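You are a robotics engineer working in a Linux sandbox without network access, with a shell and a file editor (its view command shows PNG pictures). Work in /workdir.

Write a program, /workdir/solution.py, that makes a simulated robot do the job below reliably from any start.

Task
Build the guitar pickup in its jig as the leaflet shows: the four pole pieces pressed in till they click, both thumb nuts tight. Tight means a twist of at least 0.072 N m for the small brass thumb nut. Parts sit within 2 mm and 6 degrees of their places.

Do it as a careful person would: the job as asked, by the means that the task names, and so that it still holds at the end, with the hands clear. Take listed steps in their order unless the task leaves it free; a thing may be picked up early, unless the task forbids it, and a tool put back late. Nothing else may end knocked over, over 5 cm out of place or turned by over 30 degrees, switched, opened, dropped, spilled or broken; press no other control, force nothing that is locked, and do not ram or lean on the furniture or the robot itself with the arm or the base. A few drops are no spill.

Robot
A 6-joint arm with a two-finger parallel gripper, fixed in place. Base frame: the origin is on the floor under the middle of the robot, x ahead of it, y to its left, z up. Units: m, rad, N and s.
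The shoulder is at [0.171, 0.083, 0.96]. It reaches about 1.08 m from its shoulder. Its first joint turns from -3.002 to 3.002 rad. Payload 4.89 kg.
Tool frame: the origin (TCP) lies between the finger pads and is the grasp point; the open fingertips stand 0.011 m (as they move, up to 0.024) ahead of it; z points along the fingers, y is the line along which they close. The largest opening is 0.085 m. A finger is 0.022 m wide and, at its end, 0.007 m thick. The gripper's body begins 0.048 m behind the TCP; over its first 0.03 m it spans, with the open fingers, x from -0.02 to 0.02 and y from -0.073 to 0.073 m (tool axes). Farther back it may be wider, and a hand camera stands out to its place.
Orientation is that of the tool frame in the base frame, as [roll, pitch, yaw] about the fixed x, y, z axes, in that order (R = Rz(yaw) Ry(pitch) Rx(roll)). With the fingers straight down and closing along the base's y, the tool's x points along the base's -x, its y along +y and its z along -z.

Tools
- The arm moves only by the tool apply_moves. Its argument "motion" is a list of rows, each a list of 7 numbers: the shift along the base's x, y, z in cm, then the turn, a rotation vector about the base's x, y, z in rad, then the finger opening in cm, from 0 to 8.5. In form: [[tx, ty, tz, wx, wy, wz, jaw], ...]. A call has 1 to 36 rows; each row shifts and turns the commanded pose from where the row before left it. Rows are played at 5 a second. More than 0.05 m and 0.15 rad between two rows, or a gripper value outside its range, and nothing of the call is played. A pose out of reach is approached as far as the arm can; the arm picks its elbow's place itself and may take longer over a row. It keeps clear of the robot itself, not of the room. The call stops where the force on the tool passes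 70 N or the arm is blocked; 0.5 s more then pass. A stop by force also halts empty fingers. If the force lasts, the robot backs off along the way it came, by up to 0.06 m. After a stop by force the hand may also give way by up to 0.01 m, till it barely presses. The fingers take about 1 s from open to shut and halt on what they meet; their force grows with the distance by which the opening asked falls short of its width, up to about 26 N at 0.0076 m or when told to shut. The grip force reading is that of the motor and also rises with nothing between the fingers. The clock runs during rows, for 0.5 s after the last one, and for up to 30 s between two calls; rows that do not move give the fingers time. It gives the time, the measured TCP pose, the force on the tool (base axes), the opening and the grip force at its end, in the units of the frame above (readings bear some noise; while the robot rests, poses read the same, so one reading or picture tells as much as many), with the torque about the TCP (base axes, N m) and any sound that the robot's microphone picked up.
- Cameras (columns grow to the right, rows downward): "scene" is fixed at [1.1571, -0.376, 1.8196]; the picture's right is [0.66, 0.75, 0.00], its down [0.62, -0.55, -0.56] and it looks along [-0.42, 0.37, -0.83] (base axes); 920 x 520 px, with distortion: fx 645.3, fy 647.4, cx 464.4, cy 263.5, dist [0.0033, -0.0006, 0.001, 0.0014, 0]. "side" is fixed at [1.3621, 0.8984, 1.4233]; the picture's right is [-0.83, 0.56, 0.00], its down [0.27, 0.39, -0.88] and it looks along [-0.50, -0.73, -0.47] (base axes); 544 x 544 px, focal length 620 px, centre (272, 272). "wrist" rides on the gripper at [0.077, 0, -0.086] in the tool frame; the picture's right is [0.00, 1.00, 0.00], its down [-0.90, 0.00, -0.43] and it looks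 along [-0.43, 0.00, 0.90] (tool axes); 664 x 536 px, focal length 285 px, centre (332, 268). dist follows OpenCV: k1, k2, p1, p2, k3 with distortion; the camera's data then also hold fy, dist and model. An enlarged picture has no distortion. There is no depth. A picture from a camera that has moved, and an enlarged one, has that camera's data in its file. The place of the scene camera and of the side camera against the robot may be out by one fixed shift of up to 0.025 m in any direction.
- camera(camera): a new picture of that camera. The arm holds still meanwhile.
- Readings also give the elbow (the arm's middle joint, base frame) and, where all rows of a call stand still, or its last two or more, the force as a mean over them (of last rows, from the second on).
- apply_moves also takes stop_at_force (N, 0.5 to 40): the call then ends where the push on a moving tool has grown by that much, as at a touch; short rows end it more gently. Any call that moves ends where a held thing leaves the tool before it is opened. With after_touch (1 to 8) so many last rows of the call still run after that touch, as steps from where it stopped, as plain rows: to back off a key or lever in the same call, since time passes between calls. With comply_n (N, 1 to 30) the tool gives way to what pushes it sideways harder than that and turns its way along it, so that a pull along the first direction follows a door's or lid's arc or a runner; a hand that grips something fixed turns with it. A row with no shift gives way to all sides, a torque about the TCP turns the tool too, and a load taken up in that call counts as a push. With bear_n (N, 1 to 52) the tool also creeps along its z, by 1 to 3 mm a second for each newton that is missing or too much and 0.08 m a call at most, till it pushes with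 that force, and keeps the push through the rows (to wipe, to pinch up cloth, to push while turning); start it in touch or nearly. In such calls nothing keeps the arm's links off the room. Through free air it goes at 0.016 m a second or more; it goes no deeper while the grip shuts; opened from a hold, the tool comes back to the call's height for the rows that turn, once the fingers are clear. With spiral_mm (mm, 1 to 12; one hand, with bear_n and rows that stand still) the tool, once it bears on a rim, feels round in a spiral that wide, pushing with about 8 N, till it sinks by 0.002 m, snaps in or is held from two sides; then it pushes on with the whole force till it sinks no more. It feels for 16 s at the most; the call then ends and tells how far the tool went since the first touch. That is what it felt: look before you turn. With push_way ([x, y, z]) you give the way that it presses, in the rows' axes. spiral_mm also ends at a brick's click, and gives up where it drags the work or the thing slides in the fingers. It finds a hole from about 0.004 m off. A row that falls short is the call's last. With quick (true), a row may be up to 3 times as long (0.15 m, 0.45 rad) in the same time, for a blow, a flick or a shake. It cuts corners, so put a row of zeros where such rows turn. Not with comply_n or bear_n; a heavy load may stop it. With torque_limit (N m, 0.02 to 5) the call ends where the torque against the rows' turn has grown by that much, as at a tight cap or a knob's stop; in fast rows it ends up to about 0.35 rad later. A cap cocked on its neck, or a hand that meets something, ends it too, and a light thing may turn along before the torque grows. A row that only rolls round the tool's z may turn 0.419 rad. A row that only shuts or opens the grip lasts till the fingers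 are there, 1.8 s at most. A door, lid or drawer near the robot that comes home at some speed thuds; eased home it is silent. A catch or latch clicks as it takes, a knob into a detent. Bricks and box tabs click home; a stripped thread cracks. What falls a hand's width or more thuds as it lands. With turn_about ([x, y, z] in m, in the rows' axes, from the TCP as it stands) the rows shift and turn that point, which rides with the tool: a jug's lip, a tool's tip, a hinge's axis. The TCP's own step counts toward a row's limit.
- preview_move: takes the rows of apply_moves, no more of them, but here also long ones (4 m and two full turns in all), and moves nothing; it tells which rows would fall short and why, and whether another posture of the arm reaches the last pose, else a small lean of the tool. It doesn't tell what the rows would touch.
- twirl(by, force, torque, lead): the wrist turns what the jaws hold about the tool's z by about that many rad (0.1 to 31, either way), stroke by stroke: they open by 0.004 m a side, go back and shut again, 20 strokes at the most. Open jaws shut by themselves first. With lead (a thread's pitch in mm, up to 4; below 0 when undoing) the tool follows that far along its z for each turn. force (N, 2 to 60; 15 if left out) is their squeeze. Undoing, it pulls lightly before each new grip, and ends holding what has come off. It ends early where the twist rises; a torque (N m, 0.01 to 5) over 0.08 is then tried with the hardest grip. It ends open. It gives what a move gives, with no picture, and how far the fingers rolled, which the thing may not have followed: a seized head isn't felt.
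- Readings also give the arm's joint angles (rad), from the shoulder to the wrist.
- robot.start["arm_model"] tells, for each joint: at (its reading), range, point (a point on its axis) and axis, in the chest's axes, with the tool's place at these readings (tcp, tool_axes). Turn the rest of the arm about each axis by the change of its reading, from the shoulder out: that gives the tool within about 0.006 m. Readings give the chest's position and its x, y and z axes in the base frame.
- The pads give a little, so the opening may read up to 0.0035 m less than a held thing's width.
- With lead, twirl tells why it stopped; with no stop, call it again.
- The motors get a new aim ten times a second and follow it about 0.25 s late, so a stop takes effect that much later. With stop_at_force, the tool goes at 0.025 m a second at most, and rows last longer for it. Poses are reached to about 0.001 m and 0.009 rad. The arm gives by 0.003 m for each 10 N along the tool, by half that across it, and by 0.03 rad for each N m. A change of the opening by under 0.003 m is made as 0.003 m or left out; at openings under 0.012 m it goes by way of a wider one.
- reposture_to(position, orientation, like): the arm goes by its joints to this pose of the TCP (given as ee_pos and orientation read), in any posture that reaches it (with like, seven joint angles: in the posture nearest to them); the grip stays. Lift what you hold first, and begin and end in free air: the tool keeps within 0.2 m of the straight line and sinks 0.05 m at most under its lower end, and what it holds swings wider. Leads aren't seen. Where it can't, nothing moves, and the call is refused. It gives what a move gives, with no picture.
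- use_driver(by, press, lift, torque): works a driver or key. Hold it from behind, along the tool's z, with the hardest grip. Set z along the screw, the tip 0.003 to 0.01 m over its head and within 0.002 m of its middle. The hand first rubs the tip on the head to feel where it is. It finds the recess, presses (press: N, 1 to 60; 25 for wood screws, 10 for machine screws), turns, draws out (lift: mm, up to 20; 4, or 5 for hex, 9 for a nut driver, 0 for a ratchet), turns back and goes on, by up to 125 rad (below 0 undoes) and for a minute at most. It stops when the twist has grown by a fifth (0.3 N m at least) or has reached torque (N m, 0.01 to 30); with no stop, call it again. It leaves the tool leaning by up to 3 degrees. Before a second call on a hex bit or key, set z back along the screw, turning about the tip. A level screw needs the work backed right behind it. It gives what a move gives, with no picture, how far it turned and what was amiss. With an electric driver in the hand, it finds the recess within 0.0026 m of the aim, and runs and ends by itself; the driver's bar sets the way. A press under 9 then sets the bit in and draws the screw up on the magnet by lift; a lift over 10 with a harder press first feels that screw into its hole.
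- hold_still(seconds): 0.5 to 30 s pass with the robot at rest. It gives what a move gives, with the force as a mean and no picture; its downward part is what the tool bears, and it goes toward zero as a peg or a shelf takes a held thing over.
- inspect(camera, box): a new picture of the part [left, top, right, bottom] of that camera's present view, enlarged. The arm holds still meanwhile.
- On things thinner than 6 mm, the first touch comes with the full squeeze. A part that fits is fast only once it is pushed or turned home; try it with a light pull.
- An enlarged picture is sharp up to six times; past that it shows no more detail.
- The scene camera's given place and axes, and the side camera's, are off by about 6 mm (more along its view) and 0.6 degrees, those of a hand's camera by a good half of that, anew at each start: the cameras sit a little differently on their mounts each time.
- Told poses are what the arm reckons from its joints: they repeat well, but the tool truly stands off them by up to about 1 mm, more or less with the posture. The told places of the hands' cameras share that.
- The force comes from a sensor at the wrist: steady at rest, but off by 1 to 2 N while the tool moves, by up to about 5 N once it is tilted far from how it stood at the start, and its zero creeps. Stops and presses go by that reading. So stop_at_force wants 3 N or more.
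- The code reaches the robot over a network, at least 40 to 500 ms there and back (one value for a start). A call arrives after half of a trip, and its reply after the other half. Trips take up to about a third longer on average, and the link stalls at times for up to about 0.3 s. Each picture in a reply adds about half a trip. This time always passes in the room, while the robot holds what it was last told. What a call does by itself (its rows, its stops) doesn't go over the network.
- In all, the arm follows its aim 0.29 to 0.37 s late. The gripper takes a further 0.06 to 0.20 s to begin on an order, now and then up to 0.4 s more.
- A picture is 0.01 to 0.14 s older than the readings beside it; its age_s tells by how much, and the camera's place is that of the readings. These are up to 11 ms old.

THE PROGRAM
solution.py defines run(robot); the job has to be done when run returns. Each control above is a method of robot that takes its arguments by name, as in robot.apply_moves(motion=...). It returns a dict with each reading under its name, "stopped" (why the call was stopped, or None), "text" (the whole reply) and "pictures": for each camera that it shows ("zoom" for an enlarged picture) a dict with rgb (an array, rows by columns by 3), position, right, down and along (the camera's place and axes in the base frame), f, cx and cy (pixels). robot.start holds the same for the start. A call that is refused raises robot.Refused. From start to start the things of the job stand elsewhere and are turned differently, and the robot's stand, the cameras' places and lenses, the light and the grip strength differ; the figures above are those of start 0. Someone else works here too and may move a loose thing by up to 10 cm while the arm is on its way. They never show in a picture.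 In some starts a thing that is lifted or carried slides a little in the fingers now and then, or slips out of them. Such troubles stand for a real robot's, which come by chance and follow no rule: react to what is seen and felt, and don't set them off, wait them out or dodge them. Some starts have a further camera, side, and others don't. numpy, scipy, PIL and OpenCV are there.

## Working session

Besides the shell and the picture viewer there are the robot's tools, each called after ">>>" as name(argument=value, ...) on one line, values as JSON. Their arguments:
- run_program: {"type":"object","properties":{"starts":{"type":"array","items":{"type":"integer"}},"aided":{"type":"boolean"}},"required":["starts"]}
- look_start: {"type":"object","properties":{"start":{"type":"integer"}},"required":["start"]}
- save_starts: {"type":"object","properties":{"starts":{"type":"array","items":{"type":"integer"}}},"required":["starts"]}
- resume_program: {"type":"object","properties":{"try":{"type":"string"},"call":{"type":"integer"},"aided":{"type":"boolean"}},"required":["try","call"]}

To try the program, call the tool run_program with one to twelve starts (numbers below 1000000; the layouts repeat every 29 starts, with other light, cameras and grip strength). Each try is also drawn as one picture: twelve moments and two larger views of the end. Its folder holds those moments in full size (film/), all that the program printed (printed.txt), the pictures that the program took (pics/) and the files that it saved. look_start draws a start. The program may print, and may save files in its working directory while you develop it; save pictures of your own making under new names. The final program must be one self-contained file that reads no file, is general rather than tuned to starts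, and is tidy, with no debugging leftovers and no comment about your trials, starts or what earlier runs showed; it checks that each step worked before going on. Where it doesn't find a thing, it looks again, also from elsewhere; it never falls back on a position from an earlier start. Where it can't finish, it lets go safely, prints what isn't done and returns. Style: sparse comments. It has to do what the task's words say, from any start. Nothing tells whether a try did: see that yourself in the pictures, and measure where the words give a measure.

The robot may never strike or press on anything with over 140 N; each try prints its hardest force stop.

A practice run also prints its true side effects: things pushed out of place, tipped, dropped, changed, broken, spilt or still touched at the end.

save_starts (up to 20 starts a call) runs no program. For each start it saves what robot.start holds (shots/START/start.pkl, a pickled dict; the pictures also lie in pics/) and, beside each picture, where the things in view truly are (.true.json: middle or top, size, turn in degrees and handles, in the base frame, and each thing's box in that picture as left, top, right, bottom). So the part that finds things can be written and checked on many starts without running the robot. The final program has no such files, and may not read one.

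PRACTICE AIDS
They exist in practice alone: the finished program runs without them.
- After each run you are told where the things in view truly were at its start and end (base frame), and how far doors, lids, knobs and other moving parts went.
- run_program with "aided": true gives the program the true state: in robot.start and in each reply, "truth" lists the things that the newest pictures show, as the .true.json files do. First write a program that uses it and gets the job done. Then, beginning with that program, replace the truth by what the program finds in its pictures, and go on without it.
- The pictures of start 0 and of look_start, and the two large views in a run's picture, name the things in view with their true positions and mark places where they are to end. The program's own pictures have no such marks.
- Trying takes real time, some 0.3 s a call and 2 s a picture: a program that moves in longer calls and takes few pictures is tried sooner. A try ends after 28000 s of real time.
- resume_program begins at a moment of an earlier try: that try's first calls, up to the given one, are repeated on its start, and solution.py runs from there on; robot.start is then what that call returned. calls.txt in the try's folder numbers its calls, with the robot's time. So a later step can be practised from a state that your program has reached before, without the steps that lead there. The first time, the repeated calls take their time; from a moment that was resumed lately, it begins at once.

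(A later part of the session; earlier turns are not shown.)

```bash
cd /workdir && cat src/f_find.py src/g_scene.py
```

```text
# ---------------------------------------------------------------- finding things

@functools.cache
def template(kind, roll):
    """How a lying thing shows from about above: edge points by height with their normals' angles, and points on and around it."""
    shape, T = SHAPES[kind], resting(kind, roll)
    edges = []
    for azimuth in np.arange(6) * math.pi / 3:
        way = np.array([.3 * math.cos(azimuth), .3 * math.sin(azimuth), 1])
        points, tangents = shape.contour(carry(inv(T), 900 * way))
        tangents = tangents @ T[:3, :3].T
        tangents -= np.outer(tangents[:, 2], way)
        edges.append(np.c_[carry(T, points), np.arctan2(tangents[:, 0], -tangents[:, 1])])
    edges = np.vstack(edges)
    band = (edges[:, 2].max() - edges[:, 2]) // 4.5
    rims = [edges[band == k] for k in np.unique(band) if np.mean(band == k) > .08]
    grid = np.mgrid[-90:90, -90:90, :1].reshape(3, -1).T
    apart = cKDTree(carry(T, shape.cloud)[:, :2]).query(grid[:, :2], distance_upper_bound=5)[0]
    return rims, carry(T, shape.body), grid[abs(apart - 4) < .6]


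class Plan:
    """The views, laid over each other as seen from straight above, without the edges of the known solids."""

    def __init__(self, views, bench, lo, hi, cell=1.5, known=()):
        self.views, self.bench, self.cell = views, bench, cell
        self.grid = np.stack(np.meshgrid(*(np.arange(lo[k], hi[k], cell) for k in (0, 1))), -1)
        self.smooth = [cv2.GaussianBlur(view.rgb, (0, 0), .5 * cell * view.f / (view.eye[2] - bench)) for view in views]
        self.unexplained = [view.beside_edges(known) for view in views]
        self.layers = {}

    def layer(self, height):
        """Edges and colours of a plane over the bench, with each view's share in them."""
        height = round(height / 2) * 2
        if height not in self.layers:
            points = np.dstack([self.grid, np.full(self.grid.shape[:2], self.bench + height)])
            seen = np.array([ndimage.binary_erosion(view.sees(points), iterations=2) for view in self.views])
            shares = (seen / np.maximum(seen.sum(0), 1.3)).astype(np.float32)
            edges, tones = 0, []
            for view, smooth, unexplained, share in zip(self.views, self.smooth, self.unexplained, shares):
                pixels = view.project(points)
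                field = edge_field(view.sample(smooth, pixels), .8) * view.sample(unexplained, pixels)[..., None]
                edges = edges + field * (share / (np.linalg.norm(field, axis=-1) + .15 ** 2))[..., None]
                tones.append(view.sample(view.tones, pixels))
            self.layers[height] = edges, np.array(tones), shares
        return self.layers[height]

    def stencil(self, points, weights, yaw, half):
        image = np.zeros((2 * half + 1,) * 2, np.float32)
        cells = np.round(carry(pose(turn=(0, 0, yaw)), points[:, :3])[:, :2] / self.cell).astype(int) + half
        np.add.at(image, (cells[:, 1], cells[:, 0]), weights)
        return cv2.GaussianBlur(image, (0, 0), .7)

    def cells(self, points):
        cells = np.round((np.asarray(points)[..., :2] - self.grid[0, 0]) / self.cell).astype(int)
        return cells[..., 1].clip(0, len(self.grid) - 1), cells[..., 0].clip(0, self.grid.shape[1] - 1)

    def distance_from(self, points):
        empty = np.ones(self.grid.shape[:2], bool)
        empty[self.cells(points)] = False
        return ndimage.distance_transform_edt(empty) * self.cell

    def bare(self):
        """Where nothing but the bench's wood shows."""
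        edges, tones, shares = self.layer(0)
        wood = ((abs(tones - (0, 0, -.1)) < (.13, .22, .5)).all(-1) * shares).sum(0)
        busy = cv2.GaussianBlur(np.linalg.norm(edges, axis=-1), (0, 0), 6)
        return (cv2.GaussianBlur(wood, (0, 0), 5) > .55) & (busy < .22)

    def scores(self, kind, roll, floor, taken):
        """How well a thing fits at each place by its edges and its colour, beside the points that are taken; and at which yaw."""
        shape, (rims, body, around) = SHAPES[kind], template(kind, roll)
        count, half = sum(map(len, rims)), int((shape.radius + 6) / self.cell) + 2
        clear = (self.distance_from(taken) > 3).astype(np.float32)
        _, tones, shares = self.layer(floor + body[:, 2].mean())
        colour = (likeness(tones, kind) * shares).sum(0) * (1 if kind in PLATES else .4 * clear)
        fields = [[field * clear for field in cv2.split(self.layer(floor + rim[:, 2].mean())[0])] for rim in rims]
        halves = 1 if roll == 0 or kind in REVERSIBLE else 2
        steps = 1 if kind in ROUND and roll != QUARTER else max(int(shape.radius * 1.2 / self.cell), 8) * halves
        scores, yaws = np.full(colour.shape, -1.), np.zeros(colour.shape)
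        for yaw in np.linspace(0, halves * math.pi, steps, endpoint=False):
            patch = self.stencil(body, 1 / len(body), yaw, half) - self.stencil(around, .7 / len(around), yaw, half)
            score = cv2.filter2D(colour, -1, patch)
            for rim, pair in zip(rims, fields):
                for field, part in zip(pair, (np.cos, np.sin)):
                    score += cv2.filter2D(field, -1, self.stencil(rim, part(2 * (rim[:, 3] + yaw)) / count, yaw, half))
            if kind not in PLATES:
                score /= np.maximum(cv2.filter2D(clear, -1, self.stencil(np.vstack(rims), 1 / count, yaw, half)), .5) ** .7
            yaws[score > scores] = yaw
            scores = np.maximum(scores, score)
        return scores, yaws

    def peaks(self, scores, count, apart):
        scores = scores.copy()
        for _ in range(count):
            cell = np.unravel_index(scores.argmax(), scores.shape)
            yield cell
            scores[np.linalg.norm(self.grid - self.grid[cell], axis=-1) < max(10, apart)] = -9

    def guess(self, kind, roll, floor, cell, yaw):
        return pose((*self.grid[cell], self.bench + floor), (0, 0, yaw)) @ resting(kind, roll)


def views_of(shape, T, views):
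    """The views that show most of a shape, the steepest first."""
    points = carry(T, shape.body)
    shares = [view.sees(points).mean() for view in views]
    rank = [share + unit(view.eye - T[:3, 3])[2] for view, share in zip(views, shares)]
    return [views[k] for k in np.argsort(rank)[::-1] if shares[k] > .4][:4]


def colour_score(kind, T, views, others):
    points, scores = carry(T, SHAPES[kind].body), [0]
    for view in views:
        shows = in_sight(points, view, others)
        alike = likeness(view.sample(view.tones, view.project(points))[0], kind)
        scores.append(alike[shows].sum() / max(shows.sum(), len(points) / 2))
    return max(scores)


def levelled(kind, T, floor):
    """The pose in which a thing rests on a level floor, nearest to T."""
    middle = carry(T, SHAPES[kind].middle)
    return pose((*middle[:2], floor), (0, 0, yaw_of(T))) @ resting(kind, nearest_lie(kind, T))


def fit_leaning(kind, T, views, bench):
    """Tries the ways in which a thing may lean on something, about where it shows at T."""
    shape, eye = SHAPES[kind], views[0].eye
    pivot = shape.body.mean(0)
    middle, tries = carry(T, pivot), []
    pitches = (0,) if kind in ROUND and nearest_lie(kind, T) == QUARTER else (0, .2, -.2, .42, -.42)
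    for roll, pitch in itertools.product((0, .2, -.2, .45, -.45, .7, -.7), pitches):
        R = (pose(turn=(0, 0, yaw_of(T))) @ pose(turn=(0, pitch, 0)) @ pose(turn=(nearest_lie(kind, T) + roll, 0, 0))
             @ pose(-pivot))
        z = max(bench - lowest(shape, R), middle[2] + 2)
        at = eye + (middle - eye) * (z - eye[2]) / (middle[2] - eye[2])
        spans = COARSE[2:] if kind in ROUND else (6,) + COARSE[:-1]
        tries.append(fit(shape, shifted(R, at), views[:1], spans, FREE * (1, 1, .3, .3, .3, 1)))
    tries.sort(key=lambda match: -match.score)
    return best(fit(shape, match.pose, views, COARSE[2 * (kind in ROUND):] + FINE) for match in tries[:5])


def footing(kind, T, bench, others):
    """Whether the bench or the others hold a thing in this pose, and what share of it lies inside them."""
    cloud, body = carry(T, SHAPES[kind].cloud), carry(T, SHAPES[kind].body)
    level = min(abs(tilt_of(T) - roll) for roll in LIES[kind]) < .12
    borne, inside = level and cloud[:, 2].min() < bench + 2.5, body[:, 2] < bench - 1
    for other, at in others:
        borne |= cKDTree(carry(at, other.cloud)).query(cloud)[0].min() < 3
        inside |= other.inside(carry(inv(at), body))
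    return borne, inside.mean()


def match_near(kind, guess, views, bench, others):
    """The best pose of a thing near a guess; its score falls where it floats or cuts into something."""
    shape = SHAPES[kind]
    views = views_of(shape, guess, views)
    others = [(s, T) for s, T in others if norm(T[:3, 3] - guess[:3, 3]) < s.radius + shape.radius + 40]
    if not views:
        return Found(guess, 0, 0)
    spans = COARSE[kind == 'pole':] + FINE
    if kind == 'nut' and nearest_lie(kind, guess) == QUARTER:
        spun = (turned(guess, yaw * UP, carry(guess, shape.middle)) for yaw in np.arange(16) * math.pi / 8)
        guess = best(fit(shape, T, views, spans, LEVEL + (0, 0, 2, 0, 0, 0)) for T in spun).pose
    matches = [fit(shape, levelled(kind, guess, bench), views, spans, LEVEL, others)]
    raised = lowest(shape, guess) > bench + 2 or abs(tilt_of(guess) - nearest_lie(kind, guess)) > .05
    may_lean = kind not in FIXTURES and (kind in PLATES or raised or matches[0].score < .6)
    if may_lean and colour_score(kind, guess, views, ()) > .15:
        if kind == 'pole':
            match = best(fit(shape, guess @ pose((0, 0, slide)), views, spans, FREE / 4, others) for slide in (0, -4, 4))
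        else:
            match = best([fit_leaning(kind, guess, views, bench), fit(shape, guess, views, spans)])
        T = tidied(kind, match.pose)
        level = levelled(kind, T, 0)
        if norm(rotvec(T @ inv(level))) < (.15 if kind in ROUND else .05):
            floor = carry(T, shape.middle)[2] - carry(level, shape.middle)[2]
            if floor < bench + 1.5:
                match = fit(shape, shifted(level, bench * UP), views, spans, LEVEL, others)
            elif kind in ROUND:
                match = fit(shape, shifted(level, floor * UP), views, FINE, LEVEL + (0, 0, 5, 0, 0, 0), others)
        if lowest(shape, match.pose) < bench + 48:
            matches.append(match)
    found = []
    for match in matches:
        borne, inside = footing(kind, match.pose, bench, others) if kind not in FIXTURES else (True, 0)
        doubt = .12 * (not borne and kind not in PLATES) + max(inside - .1, 0)
        found.append(Found(tidied(kind, match.pose), match.score - doubt, colour_score(kind, match.pose, views, others)))
    return best(found)


Found = collections.namedtuple('Found', 'pose score colour')


def convincing(kind, found, fallen=False):
    if kind == 'pole':
        return found.score > .42
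    score = found.score + .13 * fallen
    alike = score > (.4 if kind in FIXTURES else .45) and score + found.colour > (.85 if kind == 'jig' else 1.05)
    return alike or found.score > .66 and found.colour > .05


# ---------------------------------------------------------------- what is on the bench

class Thing:
    def __init__(self, kind, at, racked=False, fallen=False):
        self.kind, self.shape, self.pose = kind, SHAPES[kind], at
        self.loose, self.racked, self.fallen = kind not in FIXTURES, racked, fallen

    @property
    def cloud(self):
        return carry(self.pose, self.shape.cloud)

    @property
    def middle(self):
        return carry(self.pose, self.shape.middle)

    def lies_under(self, other):
        """Whether the other thing reaches over this one."""
        mine, its = carry(self.pose, self.shape.body), other.cloud
        apart, nearest = cKDTree(mine[:, :2]).query(its[:, :2])
        over = apart < 1.5
        return over.sum() > 2 and np.median(its[over, 2] - mine[nearest[over], 2]) > 1


class Scene:
    COUNTS = {'jig': 1, 'rack': 1, 'base': 1, 'fibre': 1, 'ring': 1, 'cover': 1, 'coil': 1, 'nut': 2, 'rest': 3, 'pole': 4}

    def __init__(self):
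        self.things, self.bench, self.plan, self.bare = [], None, None, None
        self.clutter = self.bumps = np.empty((0, 3))

    def all(self, kind):
        return [thing for thing in self.things if thing.kind == kind]

    def missing(self, kind):
        return self.COUNTS[kind] - len(self.all(kind))

    def solids(self, *without):
        return [(thing.shape, thing.pose) for thing in self.things if thing not in without]

    def points(self, *without):
        return np.vstack([thing.cloud for thing in self.things if thing not in without] + [np.empty((0, 3))])

    def obstacles(self, near, *without):
        points = np.vstack([self.points(*without), self.bumps])
        return points[np.linalg.norm(points[:, :2] - near[:2], axis=1) < 140]

    def relief(self, floor, spread, *without):
        """A function that tells the height of the floor or the things within spread of some places."""
        tops = np.vstack([self.points(*without), self.bumps, np.zeros(3)])
        corner = tops[:, :2].min(0) - 16
        heights = np.full(((tops[:, :2].max(0) - corner) // 2).astype(int) + 9, float(floor))

        def cells(points):
            return tuple(np.clip((points[:, :2] - corner) // 2, 0, np.subtract(heights.shape, 1)).astype(int).T)

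        np.maximum.at(heights, cells(tops), tops[:, 2])
        heights = ndimage.maximum_filter(ndimage.grey_closing(heights, 2), spread + 1)
        return lambda points: heights[cells(points)]

    def roof(self, floor, *without):
        """A function that tells how far some points have to rise to pass over the floor and the things."""
        height = self.relief(floor, 6, *without)
        return lambda points: (height(points) - points[:, 2]).max()

    def rack_places(self):
        return [self.all('rack')[0].pose @ pose((x, 0, POLE_IN_RACK)) for x in RACK_X]

    def known(self, kind, T, *without):
        middle = carry(T, SHAPES[kind].middle)
        return any(norm(thing.middle - middle) < thing.shape.radius / 2 for thing in self.all(kind) if thing not in without)

    def search(self, plan, kinds):
        """Adds the missing things of these kinds where they stand the right way up."""
        for kind in filter(self.missing, kinds):
            floor, spare = (6, 1) if kind in PLATES else (0, 3)
            scores, yaws = plan.scores(kind, 0, floor, np.vstack([self.points(), self.clutter]))
            matches = [match_near(kind, plan.guess(kind, 0, floor, cell, yaws[cell]), plan.views, self.bench, self.solids())
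                       for cell in plan.peaks(scores, self.missing(kind) + spare, SHAPES[kind].radius / 3)]
            for found in sorted(matches, key=lambda found: -found.score):
                if convincing(kind, found) and self.missing(kind) and not self.known(kind, found.pose):
                    self.things.append(Thing(kind, found.pose))

    def seek(self, kind, views, lo, hi, *without):
        """Where a part may lie, any way up and on top of anything."""
        small, solids, points = kind in ROUND, self.solids(*without), self.points(*without)
        plan = Plan(views, self.bench, lo, hi, .75 if small else 1.5, solids)
        heights = points[:, 2] - self.bench
        top = heights[((points[:, :2] > lo) & (points[:, :2] < hi)).all(1)].max(initial=0)
        floors = [floor for floor in ((0, 8, 12, 18, 24, 30, 35) if small else (0, 9, 20, 33)) if floor < top + 2]
        matches = []
        for roll in LIES[kind]:
            maps = []
            for floor in floors:
                scores, yaws = plan.scores(kind, roll, floor, np.vstack([points[heights > floor + 3], self.clutter]))
                borne = not floor or plan.distance_from(points[heights > floor - 4]) < SHAPES[kind].radius
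                maps.append((scores - .2 * (1 - borne), yaws))
            scores, yaws = np.array(maps).swapaxes(0, 1)
            for cell in plan.peaks(scores.max(0), 3, SHAPES[kind].radius / 3):
                for level in np.argsort(-scores[:, cell[0], cell[1]])[:2]:
                    guess = plan.guess(kind, roll, floors[level], cell, yaws[level][cell])
                    matches.append(match_near(kind, guess, views, self.bench, solids))
        return matches

    def pole_places(self, lo, hi):
        """The two ends of a pole piece, for each way in which it may stand, lie or lean."""
        under, beside = (self.relief(self.bench, spread) for spread in (0, 4))
        places = np.mgrid[lo[0]:hi[0]:2, lo[1]:hi[1]:2].reshape(2, -1).T
        places = np.c_[places, under(places)]
        ends = [(places, places + 26 * UP)]
        for yaw in np.arange(24) * math.pi / 12:
            level = np.array([math.cos(yaw), math.sin(yaw), 0])
            if yaw < 3:
                ends.append((places + 3 * UP - 13 * level, places + 3 * UP + 13 * level))
            for pitch in (0, .2, .4, .6, .85, 1.1, 1.35):
                feet, axis = places + 3 * math.cos(pitch) * UP, level * math.cos(pitch) + UP * math.sin(pitch)
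                feet = feet[np.any([beside(feet + run * axis) > feet[:, 2] + run * axis[2] - 3.5 for run in (8, 16, 24)], 0)
                            & (feet[:, 2] + 99 * pitch > self.bench + 5)]
                feet = feet[np.all([under(feet + run * axis) < feet[:, 2] + run * axis[2] for run in (8, 16, 24)], 0)]
                ends.append((feet, feet + 26 * axis))
        return np.concatenate(ends, 1)

    def stray_poles(self, before, after, lo, hi):
        """A pole piece looks too like its surroundings, so it is sought where the pictures have changed.
        Gives, for each such place, how well a pole piece explains the change and the likeliest poses."""
        changes = [view.changes_since(earlier) for view, earlier in zip(after, before)]

        def evidence(points):
            seen = np.array([view.sees(points) for view in after])
            values = [ndimage.map_coordinates(change, np.moveaxis(view.project(points), -1, 0)[::-1], order=0)
                      for view, change in zip(after, changes)]
            return (np.sqrt(np.clip(values, 0, 1)) * seen).sum(0) / np.maximum(seen.sum(0), 1.3)

        grid = np.mgrid[lo[0]:hi[0]:2, lo[1]:hi[1]:2, 3:36:8].reshape(3, -1).T + self.bench * UP
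        strength = evidence(grid)
        for _ in range(6):
            spot = grid[strength.argmax()]
            strength[np.linalg.norm((grid - spot)[:, :2], axis=1) < 16] = 0
            feet, heads = self.pole_places(spot[:2] - 24, spot[:2] + 24)
            scores = np.mean([evidence(feet + share * (heads - feet)) for share in np.linspace(.08, .92, 6)], 0)
            score, poses = scores.max(), []
            for _ in range(6):
                k = scores.argmax()
                poses.append(tidied('pole', pose(feet[k], turn_between(UP, unit(heads[k] - feet[k])))))
                scores[np.linalg.norm(np.c_[feet - feet[k], heads - heads[k]], axis=1) < 7] = 0
            yield score, poses

    def note_clutter(self, marks, cell=6.):
        """Roofs over whatever else stands up from the bench, a little wider than its marks show it."""
        marks = marks[(abs(marks[:, 2] - self.bench - 160) < 130) & (abs(marks[:, :2]) < 1400).all(1)]
        marks = marks[cKDTree(self.points()[:, :2]).query(marks[:, :2])[0] > 20]
        marks = np.unique(np.round(marks / cell), axis=0) * cell
        marks = marks[cKDTree(marks).query_ball_point(marks, 25, return_length=True) >= 4]
        if len(marks):
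            corner = marks[:, :2].min(0) - 15 * cell
            cells = np.round((marks[:, :2] - corner) / cell).astype(int)
            roof = np.zeros(cells.max(0) + 16)
            np.maximum.at(roof, tuple(cells.T), marks[:, 2])
            roof = ndimage.grey_closing(roof, 13)
            distance, nearest = ndimage.distance_transform_edt(roof == 0, cell, return_indices=True)
            covered = distance <= 20
            places, heights = np.argwhere(covered) * cell + corner, roof[tuple(nearest)][covered] + 8 - self.bench
            self.clutter = np.vstack([np.c_[places, self.bench + heights * share] for share in (1, .67, .33)])

    def note_bare(self, plan):
        """The bench is also bare under the loose parts that lie flat on it."""
        flat = [thing.cloud for thing in self.things if thing.loose and tilt_of(thing.pose) < .05
                and thing.pose[2, 3] < self.bench + 1.5]
        self.plan, self.bare = plan, plan.bare() | (plan.distance_from(np.vstack(flat + [np.zeros(3)])) < 18)

    def raise_by(self, rise):
        self.bench += rise
        self.clutter = self.clutter + rise * UP
        for thing in self.things:
            thing.pose = shifted(thing.pose, rise * UP)

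    def free_spots(self, half_length, room, near, *without):
        """Places and yaws where a thing can lie on the bare bench with room around it, the best first."""
        plan = self.plan
        space = np.minimum(plan.distance_from(np.vstack([self.points(*without), self.bumps])),
                           ndimage.distance_transform_edt(np.pad(self.bare, 1))[1:-1, 1:-1] * plan.cell + 10)
        places = plan.grid[::7, ::7].reshape(-1, 2)
        aloof = cKDTree(np.vstack([self.clutter, np.zeros(3)])[:, :2]).query(places)[0]
        spots = []
        for yaw in np.arange(4) * math.pi / 4:
            along = np.outer(np.linspace(-half_length, half_length, 7), (math.cos(yaw), math.sin(yaw)))
            least = space[plan.cells(places[:, None] + along)].min(1)
            cost = (np.linalg.norm(places - near[:2], axis=1) + 8 * np.maximum(room + 10 - least, 0)
                    + 30 * np.maximum(room - least, 0) + 3 * np.maximum(140 - aloof, 0))
            spots += [(c, *place, yaw) for c, place in zip(cost[least > room - 8], places[least > room - 8])]
        return (pose((x, y, self.bench), (0, 0, yaw)) for _, x, y, yaw in sorted(spots))
```

```bash
cd /workdir && cat src/h_grasp.py src/i_look.py
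```

```text
# ---------------------------------------------------------------- choosing a grip

# A grip on the part at pose. The hand comes along the way, over the last stretch slowly, and may fall short by spare;
# if grounded, it goes on till the fingers touch what lies under them.
Grip = collections.namedtuple('Grip', 'cost tool pose hold shut wide way stretch spare grounded direct')


def in_fingers(held, hold, most=.13):
    """A part's pose in the tool frame once the pads have centred it and, if it stands nearly so, squared it."""
    frame = held @ hold.frame
    centre = carry(frame, (0, 0, -hold.height / 2))
    square = turn_between(frame[:3, 1], np.array([0, np.sign(frame[1, 1]), 0]))
    if norm(square) < most:
        centre = centre - frame[:3, 0] * centre[0] * frame[0, 0]
        held = turned(held, square, centre)
    return shifted(held, (0, -centre[1], 0))


def placings(held, seat):
    """The two hand poses that put a held part in its place, the handier first."""
    return sorted((seat @ pose(turn=(0, 0, turn)) @ inv(held) for turn in (0, math.pi)),
                  key=lambda T: abs(yaw_and_lean(T)[0] - .3))


def spins(part, period):
    """The poses of a part that look alike."""
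    if part.kind in ROUND and nearest_lie(part.kind, part.pose) != QUARTER:
        return [part.pose @ pose(turn=(0, 0, spin)) for spin in np.arange(0, period - .1, math.pi / 12)]
    return [part.pose]


def hand_attitudes(part, awkward):
    """Ways to hold the hand over a part, from square to it to upright: its pose, the hold, that one's frame, the hand's turn."""
    for T, hold, flip in itertools.product(spins(part, math.pi), HOLDS[part.kind], (0, math.pi)):
        frame = T @ hold.frame @ pose(turn=(0, 0, flip))
        if frame[2, 2] > .6:
            roll, pitch = math.atan2(frame[2, 1], frame[2, 2]), math.asin(frame[2, 0])
            rolls = {round(roll * share / .02) * .02 for share in (0, .25, .5, .75, 1)}
            pitches = {round(pitch * share / .04) * .04 for share in (0, .5, 1)} | ({-.5, -.25, .25, .5} if awkward else set())
            for r, p in itertools.product(rolls, pitches):
                yield T, hold, frame, frame @ pose(turn=(-r, 0, 0)) @ pose(turn=(0, p, 0)) @ DOWN


class Planner:
    def __init__(self, robot):
        self.arm, self.scene = Arm(robot), Scene()
        self.failures = []

    def brushes(self, T, margin, gap=Arm.OPEN):
        """Whether the hand or the wrist comes that near to the clutter."""
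        clutter = self.scene.clutter
        joints = np.vstack([self.arm.wrist(T)[1], T[:3, 3] - 160 * T[:3, 2]])
        return headroom(T, clutter, gap, gap, margin) < 0 or cdist(joints, clutter).min(initial=999) < 50 + margin

    def crowding(self, T, gap):
        """A cost for coming near the clutter."""
        return sum(cost for _, cost in itertools.takewhile(lambda entry: self.brushes(T, entry[0], gap), ((30, 1), (15, 2), (5, 3), (0, 99))))

    def can_place(self, kind, hold, held, seat, points):
        """The hand pose that puts a held part in its place, if there is room for the hand."""
        if abs((held @ hold.frame)[1, 1]) < .995:
            return None
        slack = .2 if kind in ROUND else SEATS[kind].slack - .8
        for tool in placings(held, seat):
            if (tool[2, 2] < -.93 and self.arm.can_take(shifted(tool, UP * (SEATS[kind].rim + 5)), self.scene.bench)
                    and headroom(tool, points, hold.width, hold.width + 6, .2) > -slack):
                return tool
        return None

    def tipping_grips(self, part, rise_over):
        """Grips with a leaning hand, which can then turn a toppled round part by a right angle."""
        lie, bench = nearest_lie(part.kind, part.pose), self.scene.bench
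        if (part.kind, lie) not in CORNERS or abs(tilt_of(part.pose) - lie) > .05 or lowest(part.shape, part.pose) > bench + 1.5:
            return
        hold = HOLDS[part.kind][1]
        ends = [end_for_end('pole', part.pose)] if part.kind == 'pole' else []
        for T in spins(part, 2 * math.pi) + ends:
            tool = (T @ pose(CORNERS[part.kind, lie], (-lie, 0, 0)) @ hand_pose((0, 0, 0), -QUARTER, (TIPPING_LEAN, 0, 0))
                    @ pose((11, 0, -tip_reach(hold.width))))
            wide = hold.width + 8
            if (all(self.arm.can_take(shifted(tool, rise * UP), bench) for rise in (0, 60))
                    and rise_over(hand_points(tool, hold.width, wide)) < 1 and not self.brushes(tool, 30)):
                cost = .25 * abs(yaw_and_lean(tool)[0])
                yield Grip(cost, tool, T, hold, hold.width, wide, -UP, hold.width + 6, 1.5, lie == QUARTER, False)

    def plain_grips(self, part, seat, without, awkward):
        """Grips from above. Those that also serve to put the part in its place cost less."""
        arm, scene = self.arm, self.scene
        points = scene.obstacles(part.middle, part, *without)
        failed = [hold for place, hold in self.failures if norm(place - part.middle) < 8]
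        at_seat = scene.obstacles(seat[:3, 3], part, *without) if seat is not None else None
        for T, hold, frame, attitude in hand_attitudes(part, awkward):
            count = hold.half_length // 5 * (hold.half_length >= 10) + (1 if awkward else 0)
            for offset in np.arange(-count, count + 1) * (5 if hold.half_length >= 10 else 7):
                centre = carry(frame, (offset, 0, -hold.height / 2))
                tool = shifted(attitude, centre - attitude[:3, 3]) @ pose((0, 0, -tip_reach(hold.width)))
                tool = arm.within_reach(tool, about=centre)
                yaw, lean = yaw_and_lean(tool)
                if norm(lean) > .75 or not arm.can_take(tool, scene.bench):
                    continue
                local = inv(tool) @ frame
                along = np.arange(max(-hold.half_length, offset - 10), min(hold.half_length, offset + 10) + .1)
                brims = [carry(local, np.c_[along, 0 * along + side * hold.width / 2, 0 * along])[:, 2] for side in (1, -1)]
                askew = math.acos(min(abs(local[1, 1]), 1))
                shut = hold.width * math.cos(askew) + hold.height * math.sin(askew)
                wanted = np.max(brims) + hold.depth - tip_reach(shut)
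                for play, margin, risk in ((3.5, 2.5, 0), (2.8, 1.2, .5), (1.7, .6, 1.2)):
                    wide = min(shut + 2 * play, Arm.OPEN)
                    to_bench = (hand_points(tool, shut, wide)[:, 2].min() - scene.bench) / -tool[2, 2]
                    depth = min(wanted, to_bench - .2, headroom(tool, points, shut, wide, margin) - .5)
                    bite = min(np.clip(tip_reach(shut) + depth - brim, 0, hold.height).sum() for brim in brims)
                    bite /= min(21, 2 * hold.half_length + 1)
                    if bite < 1.1:
                        continue
                    final = tool @ pose((0, 0, depth))
                    held = in_fingers(inv(final) @ T, hold)
                    direct = seat is not None and self.can_place(part.kind, hold, held, seat, at_seat) is not None
                    cost = (hold.cost + risk + 3 * (1 - bite / hold.height) + 5 * max(2.2 - bite, 0) + .035 * abs(offset)
                            + 5 * askew + 2 * abs(local[2, 0]) + .25 * abs(yaw - .3) + 2 * max(abs(yaw) - 2.3, 0)
                            + self.crowding(final, wide) + 2.5 * (not direct) + 2.5 * failed.count(hold))
                    stretch = tip_reach(shut) + depth - np.min(brims) + 7 + (hold.width / 2 if part.kind in ROUND else 0)
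                    yield Grip(cost, final, T, hold, shut, wide, final[:3, 2], stretch, bite - 1.2, depth < wanted - .3, direct)
                    if depth > wanted - .3:
                        break

    def best_grip(self, part, seat, without=()):
        grips = list(self.tipping_grips(part, self.scene.roof(self.scene.bench, part, *without)))
        for awkward in (False, True):
            if min((grip.cost for grip in grips), default=99) > (7 if awkward else 2.5):
                grips += self.plain_grips(part, seat, without, awkward)
        return min((grip for grip in grips if grip.cost < 99), key=lambda grip: grip.cost, default=None)

    def grip_or_hindrance(self, part, seat):
        """The best grip on a part, and the loose thing, if any, that had better be put aside first."""
        places = [part.middle] + ([] if seat is None else [seat[:3, 3]])
        others = [thing for thing in self.scene.things if thing.loose and thing is not part and not thing.racked
                  and cdist([thing.middle], places).min() < thing.shape.radius + part.shape.radius + 15]
        others = sorted((thing for thing in others if not thing.lies_under(part)), key=lambda thing: cdist(thing.cloud, places).min())
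        for thing in filter(part.lies_under, others):
            return None, thing
        grip = self.best_grip(part, seat)
        if others and (grip is None or grip.cost > 7 or seat is not None and part.fallen and not grip.direct):
            for without in [[thing] for thing in others] + [others]:
                freed = self.best_grip(part, seat, without)
                if freed and (grip is None or freed.cost < grip.cost - 2):
                    return grip, without[0]
        return grip, None


# ---------------------------------------------------------------- getting about and looking

SHIFTS = ((0, 0), (-40, 60), (50, -60), (-50, -110), (40, 110))


class Looker(Planner):
    SURVEY = 1195.

    def __init__(self, robot):
        super().__init__(robot)
        self.part = self.hold = self.held = self.jig = None
        self.lost, self.before = [], []

    def route(self, start, end):
        """The poses to pass, raised to where the hand and its load clear what lies between them, and their nearness to clutter."""
        arm, scene = self.arm, self.scene
        rise_over = scene.roof(scene.bench + (18 if self.part else 38), self.part)
        outline = hand_points(np.eye(4), min(arm.gap, arm.jaw), max(arm.gap, arm.jaw))
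        if self.part:
            outline = np.vstack([outline, carry(self.held, self.part.shape.cloud)])

        def passed(stops):
            for A, B in zip(stops, stops[1:]):
                change = difference(B, A)
                yield from (between(A, B, share) for share in np.linspace(0, 1, 2 + int(norm(change[:2]) / 8 + norm(change[3:]) * 12)))

        ways = [[start, end]]
        if self.jig:
            hub = [hand_pose((*self.jig.pose[:2, 3] - (55, 20), T[2, 3]), np.clip(yaw_and_lean(T)[0], -2.3, 2.3)) for T in (start, end)]
            ways.append([start, *hub, end])
        tried = []
        for stops in ways:
            level = max(T[2, 3] + rise_over(carry(T, outline)) for T in passed(stops)) + 8
            stops = [arm.within_reach(shifted(T, UP * max(level - T[2, 3], 0))) for T in stops]
            nearness = [self.crowding(T, arm.jaw) for T in passed(stops)]
            tried.append((max(nearness), stops))
            if max(nearness) <= max(nearness[0], nearness[-1], 1):
                break
        return min(tried, key=lambda entry: entry[0])[1]

    def travel(self, target, jaw=None):
        """Goes up, across and down; past clutter it turns over the jig first."""
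        arm = self.arm
        before, arm.jaw = arm.jaw, arm.jaw if jaw is None else float(jaw)
        first, *stops = self.route(arm.aim, target)
        if norm(first[:3, 3] - arm.aim[:3, 3]) > 1:
            jaw, arm.jaw = arm.jaw, before
            arm.go(first, step=15)
        for stop in stops:
            arm.go(stop, jaw=jaw, step=45 if not self.part else 12 if self.part.kind in ROUND else 20)
        if norm(stops[-1][:3, 3] - target[:3, 3]) > 1:
            arm.go(target, step=15)

    def close_views(self, point, width, yaw, rise=80.):
        """Two pictures from close by, with the camera along the yaw where there is room."""
        arm, rise_over, options = self.arm, self.scene.roof(self.scene.bench), []
        for turn, back in itertools.product(wrap(yaw, math.pi / 6) + np.arange(-4, 5) * math.pi / 6, (0, 30, 60)):
            poses = [arm.within_reach(hand_pose(point + rise * UP, turn) @ pose((back, side, 0))) for side in (26, -26)]
            cost = (abs(wrap(turn - yaw, math.pi)) + .1 * abs(turn - .3) + back / 100 + 9 * (abs(turn) > 2.3)
                    + sum(3 * norm(yaw_and_lean(T)[1]) + 2 * self.crowding(T, Arm.OPEN) for T in poses))
            options.append((cost, poses))
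        A, B = sorted(min(options, key=lambda option: option[0])[1], key=lambda T: norm(T[:3, 3] - arm.aim[:3, 3]))
        lift = UP * max(0, *(rise_over(hand_points(between(A, B, k / 4), Arm.OPEN, Arm.OPEN)) + 8 for k in range(5)))
        self.travel(arm.within_reach(shifted(A, lift)), Arm.OPEN)
        if arm.gap < Arm.OPEN - 1:
            arm.set_jaw(Arm.OPEN)
        first = arm.look(point, width)
        arm.go(arm.within_reach(shifted(B, lift)))
        return [first, arm.look(point, width)]

    def high_views(self, stations, width):
        """Pictures from high above; a station is where the hand stands and what it looks at."""
        arm, views = self.arm, []
        for (x, y), point in stations:
            if arm.aim[2, 3] < self.SURVEY - 50:
                self.travel(hand_pose((*self.jig.pose[:2, 3] - (110, 20), self.SURVEY - 120)))
                arm.go(arm.within_reach(shifted(arm.aim, 120 * UP)))
            arm.go(arm.within_reach(hand_pose((x, y, self.SURVEY))), jaw=Arm.OPEN)
            views.append(arm.look(point, width))
        return views

    def tiles(self, shift=(0, 0)):
        x, y, _ = self.jig.pose[:3, 3] + (*shift, 0)
        return self.high_views([((min(x - back, 760), y + side), (x - 35, y + side * .9, self.scene.bench))
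                                for back, side in ((110, 190), (190, 60), (100, -70), (180, -200))], 440)

    def side_views(self, widths):
        """Pictures of the rack and the jig from three sides, from the same places each time."""
        arm, middle, views = self.arm, self.jig.pose[:3, 3] - (55, 0, 0), []
        for yaw, height in ((0, 150), (-1.5, 130), (1.5, 130)):
            self.travel(arm.within_reach(hand_pose(middle + (20, 0, height), yaw)), Arm.OPEN)
            views += [arm.look(middle - 10 * np.array([math.cos(yaw), math.sin(yaw), 0]), width) for width in widths]
        return views

    def watch(self):
        return self.side_views((330, 999))

    def work_area(self):
        return self.jig.pose[:2, 3] + (-250, -370), self.jig.pose[:2, 3] + (190, 330)

    def gauge(self, views):
        """Sets the camera's mount and the bench's height from the marks that the views share; returns these."""
        pairs = landmarks(views)
        self.arm.mount = calibrate(pairs)
        for view in views:
            view.remount(self.arm.mount)
        marks, misses = triangulate(pairs, self.arm.mount)
        marks = marks[abs(misses) < .4]
        self.scene.bench = commonest_height(marks, 1.5)
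        return marks

    def find_jig(self):
        scene, views = self.scene, []
        self.arm.go(hand_pose((*self.arm.tool[:2, 3], self.SURVEY)))
        for ahead, width in ((0, 640), (-70, 520), (50, 520)):
            views += self.high_views([((x + ahead, y), (790 + ahead, y, self.SURVEY - 335)) for x, y in
                                      zip(itertools.cycle((690, 730)), np.linspace(-240, 400, 6) + ahead)], width)
            self.gauge(views)
            scene.search(Plan(views[-6:], scene.bench, (580, -330), (1060, 370)), ['jig'])
            if scene.things:
                self.jig = scene.things.pop()
                return views
        raise GiveUp('the jig was not found')

    def survey(self):
        arm, scene = self.arm, self.scene
        views = self.find_jig()
        tiles = self.tiles()
        arm.go(hand_pose((min(self.jig.pose[0, 3] - 55, 740), self.jig.pose[1, 3], self.SURVEY - 35)))
        marks = self.gauge(views + tiles + self.side_views([330]))
        self.take_stock(tiles)
        for shift in SHIFTS:
            if scene.missing('jig') or scene.missing('rack'):
                self.take_stock(self.tiles(shift))
        if scene.missing('jig') or scene.missing('rack'):
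            raise GiveUp('the jig and the rack were not found')
        self.jig = scene.all('jig')[0]
        scene.things += [Thing('pole', T, racked=True) for T in scene.rack_places()]
        scene.note_clutter(marks)
        self.touch_bench()

    def touch_bench(self):
        """Pictures can't tell how far along the fingers the camera sits; two like touches of the bench do."""
        arm, scene = self.arm, self.scene
        touches = []
        for spot in scene.free_spots(0, 22, self.jig.pose[:3, 3] - (55, 0, 0)):
            if len(touches) < 5 and all(norm(spot[:2, 3] - touch[:2]) > 15 for touch in touches):
                tips = hand_pose(spot[:3, 3] + tip_reach(0) * UP, .8)
                self.travel(arm.within_reach(shifted(tips, 55 * UP)), 0)
                arm.set_jaw(0)
                met = arm.feel(shifted(tips, -25 * UP), step=4)
                touches.append(arm.tool[:3, 3] - tips[2, 3] * UP)
                alike = [touch[2] for touch in touches if abs(touch[2] - touches[-1][2]) < 1.2]
                if met and len(alike) > 1:
                    scene.raise_by(np.mean(alike))
                    arm.mount = shifted(arm.mount, -np.mean(alike) * UP)
                    return
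        raise GiveUp('the bench was not felt')

    def check_stock(self, views):
        """Counts the loose parts as lost that the views should show and don't."""
        scene = self.scene
        for part in [thing for thing in scene.things if thing.loose and thing.kind != 'pole']:
            shown = [view for view in views if view.sees(part.cloud).mean() > .9]
            if shown and not convincing(part.kind, match_near(part.kind, part.pose, shown, scene.bench, scene.solids(part)), part.fallen):
                self.forget(part)

    def take_stock(self, views):
        """Brings the list of things up to date with the views of the whole bench."""
        scene = self.scene
        plan = Plan(views, scene.bench, *self.work_area())
        self.check_stock(views)
        scene.search(plan, [kind for kind in Scene.COUNTS if kind != 'pole'])
        if scene.plan is None:
            scene.note_bare(plan)

    def forget(self, part):
        self.scene.things.remove(part)
        self.lost.append(part)

    def doubt(self, kind, T):
        """How much less a match counts for the failures at its place."""
        middle = carry(T, SHAPES[kind].middle)
        return .1 * sum(norm(middle - place) < 8 for place, _ in self.failures)

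    def leads(self, kind, seat, last, shift):
        """Looks for a lost part, around where it was last or over the whole bench. Gives scores with poses to try."""
        scene = self.scene
        if kind == 'pole':
            views = self.watch()
            homes = [fit(SHAPES[kind], T, views[::2], FINE[1:], UPRIGHT / 3) for T in scene.rack_places()]
            return ([(home.score + .1, [home.pose]) for home in homes if home.score > .4]
                    + list(scene.stray_poles(self.before, views, *self.work_area())))
        if last is None:
            views, area = self.tiles(shift), self.work_area()
            self.take_stock(views)
        else:
            point = np.r_[last[:2], scene.bench + 10]
            views = [view for yaw in (.3, .3 + QUARTER) for view in self.close_views(point, 330, yaw, 130)]
            area = point[:2] - 115, point[:2] + 115
            self.check_stock(views)
        matches = scene.missing(kind) and scene.seek(kind, views, *area) + [match_near(kind, seat, views, scene.bench, scene.solids())]
        return [(found.score + found.colour / 2 - .15, [found.pose]) for found in matches or ()]

    def search_again(self, kind, seat, last=None, shift=(0, 0)):
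        """Follows up the best leads to a lost part from close by."""
        scene, tried = self.scene, []
        leads = [(score - 2 * self.doubt(kind, poses[0]), poses) for score, poses in self.leads(kind, seat, last, shift)]
        for score, poses in sorted(leads, key=lambda lead: -lead[0]):
            part = Thing(kind, poses[0], fallen=True)
            if score > .3 and len(tried) < 3 and not scene.known(kind, part.pose) and all(norm(part.middle - place) > 8 for place in tried):
                tried.append(part.middle)
                if self.locate(part, poses):
                    scene.things.append(part)
                    return
                self.failures.append((tried[-1], None))

    def locate(self, part, guesses=()):
        """Measures a loose part from close by; tells whether it is there."""
        scene, kind, middle = self.scene, part.kind, part.middle
        yaw = QUARTER if part.racked else .3 if kind in ROUND else yaw_of(part.pose)
        views = self.close_views(middle, 2.2 * part.shape.radius + 45, yaw, 62 if kind == 'pole' else 80)
        if part.racked:
            match = fit(part.shape, part.pose, views, FINE, UPRIGHT, scene.solids(part))
            part.pose = match.pose
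            return match.score > .3
        matches = [match_near(kind, T, views, scene.bench, scene.solids(part)) for T in guesses or [part.pose]]
        if kind != 'pole' and (guesses or not convincing(kind, matches[0])):
            reach = part.shape.radius + 15
            matches += scene.seek(kind, views, middle[:2] - reach, middle[:2] + reach, part)
        matches = [found._replace(score=found.score - self.doubt(kind, found.pose)) for found in matches
                   if not scene.known(kind, found.pose, part)]
        found = max(matches, key=lambda found: found.score + found.colour / 2 * (kind != 'pole'), default=None)
        if found is None or not convincing(kind, found, part.fallen):
            return False
        part.pose = found.pose
        return True
```

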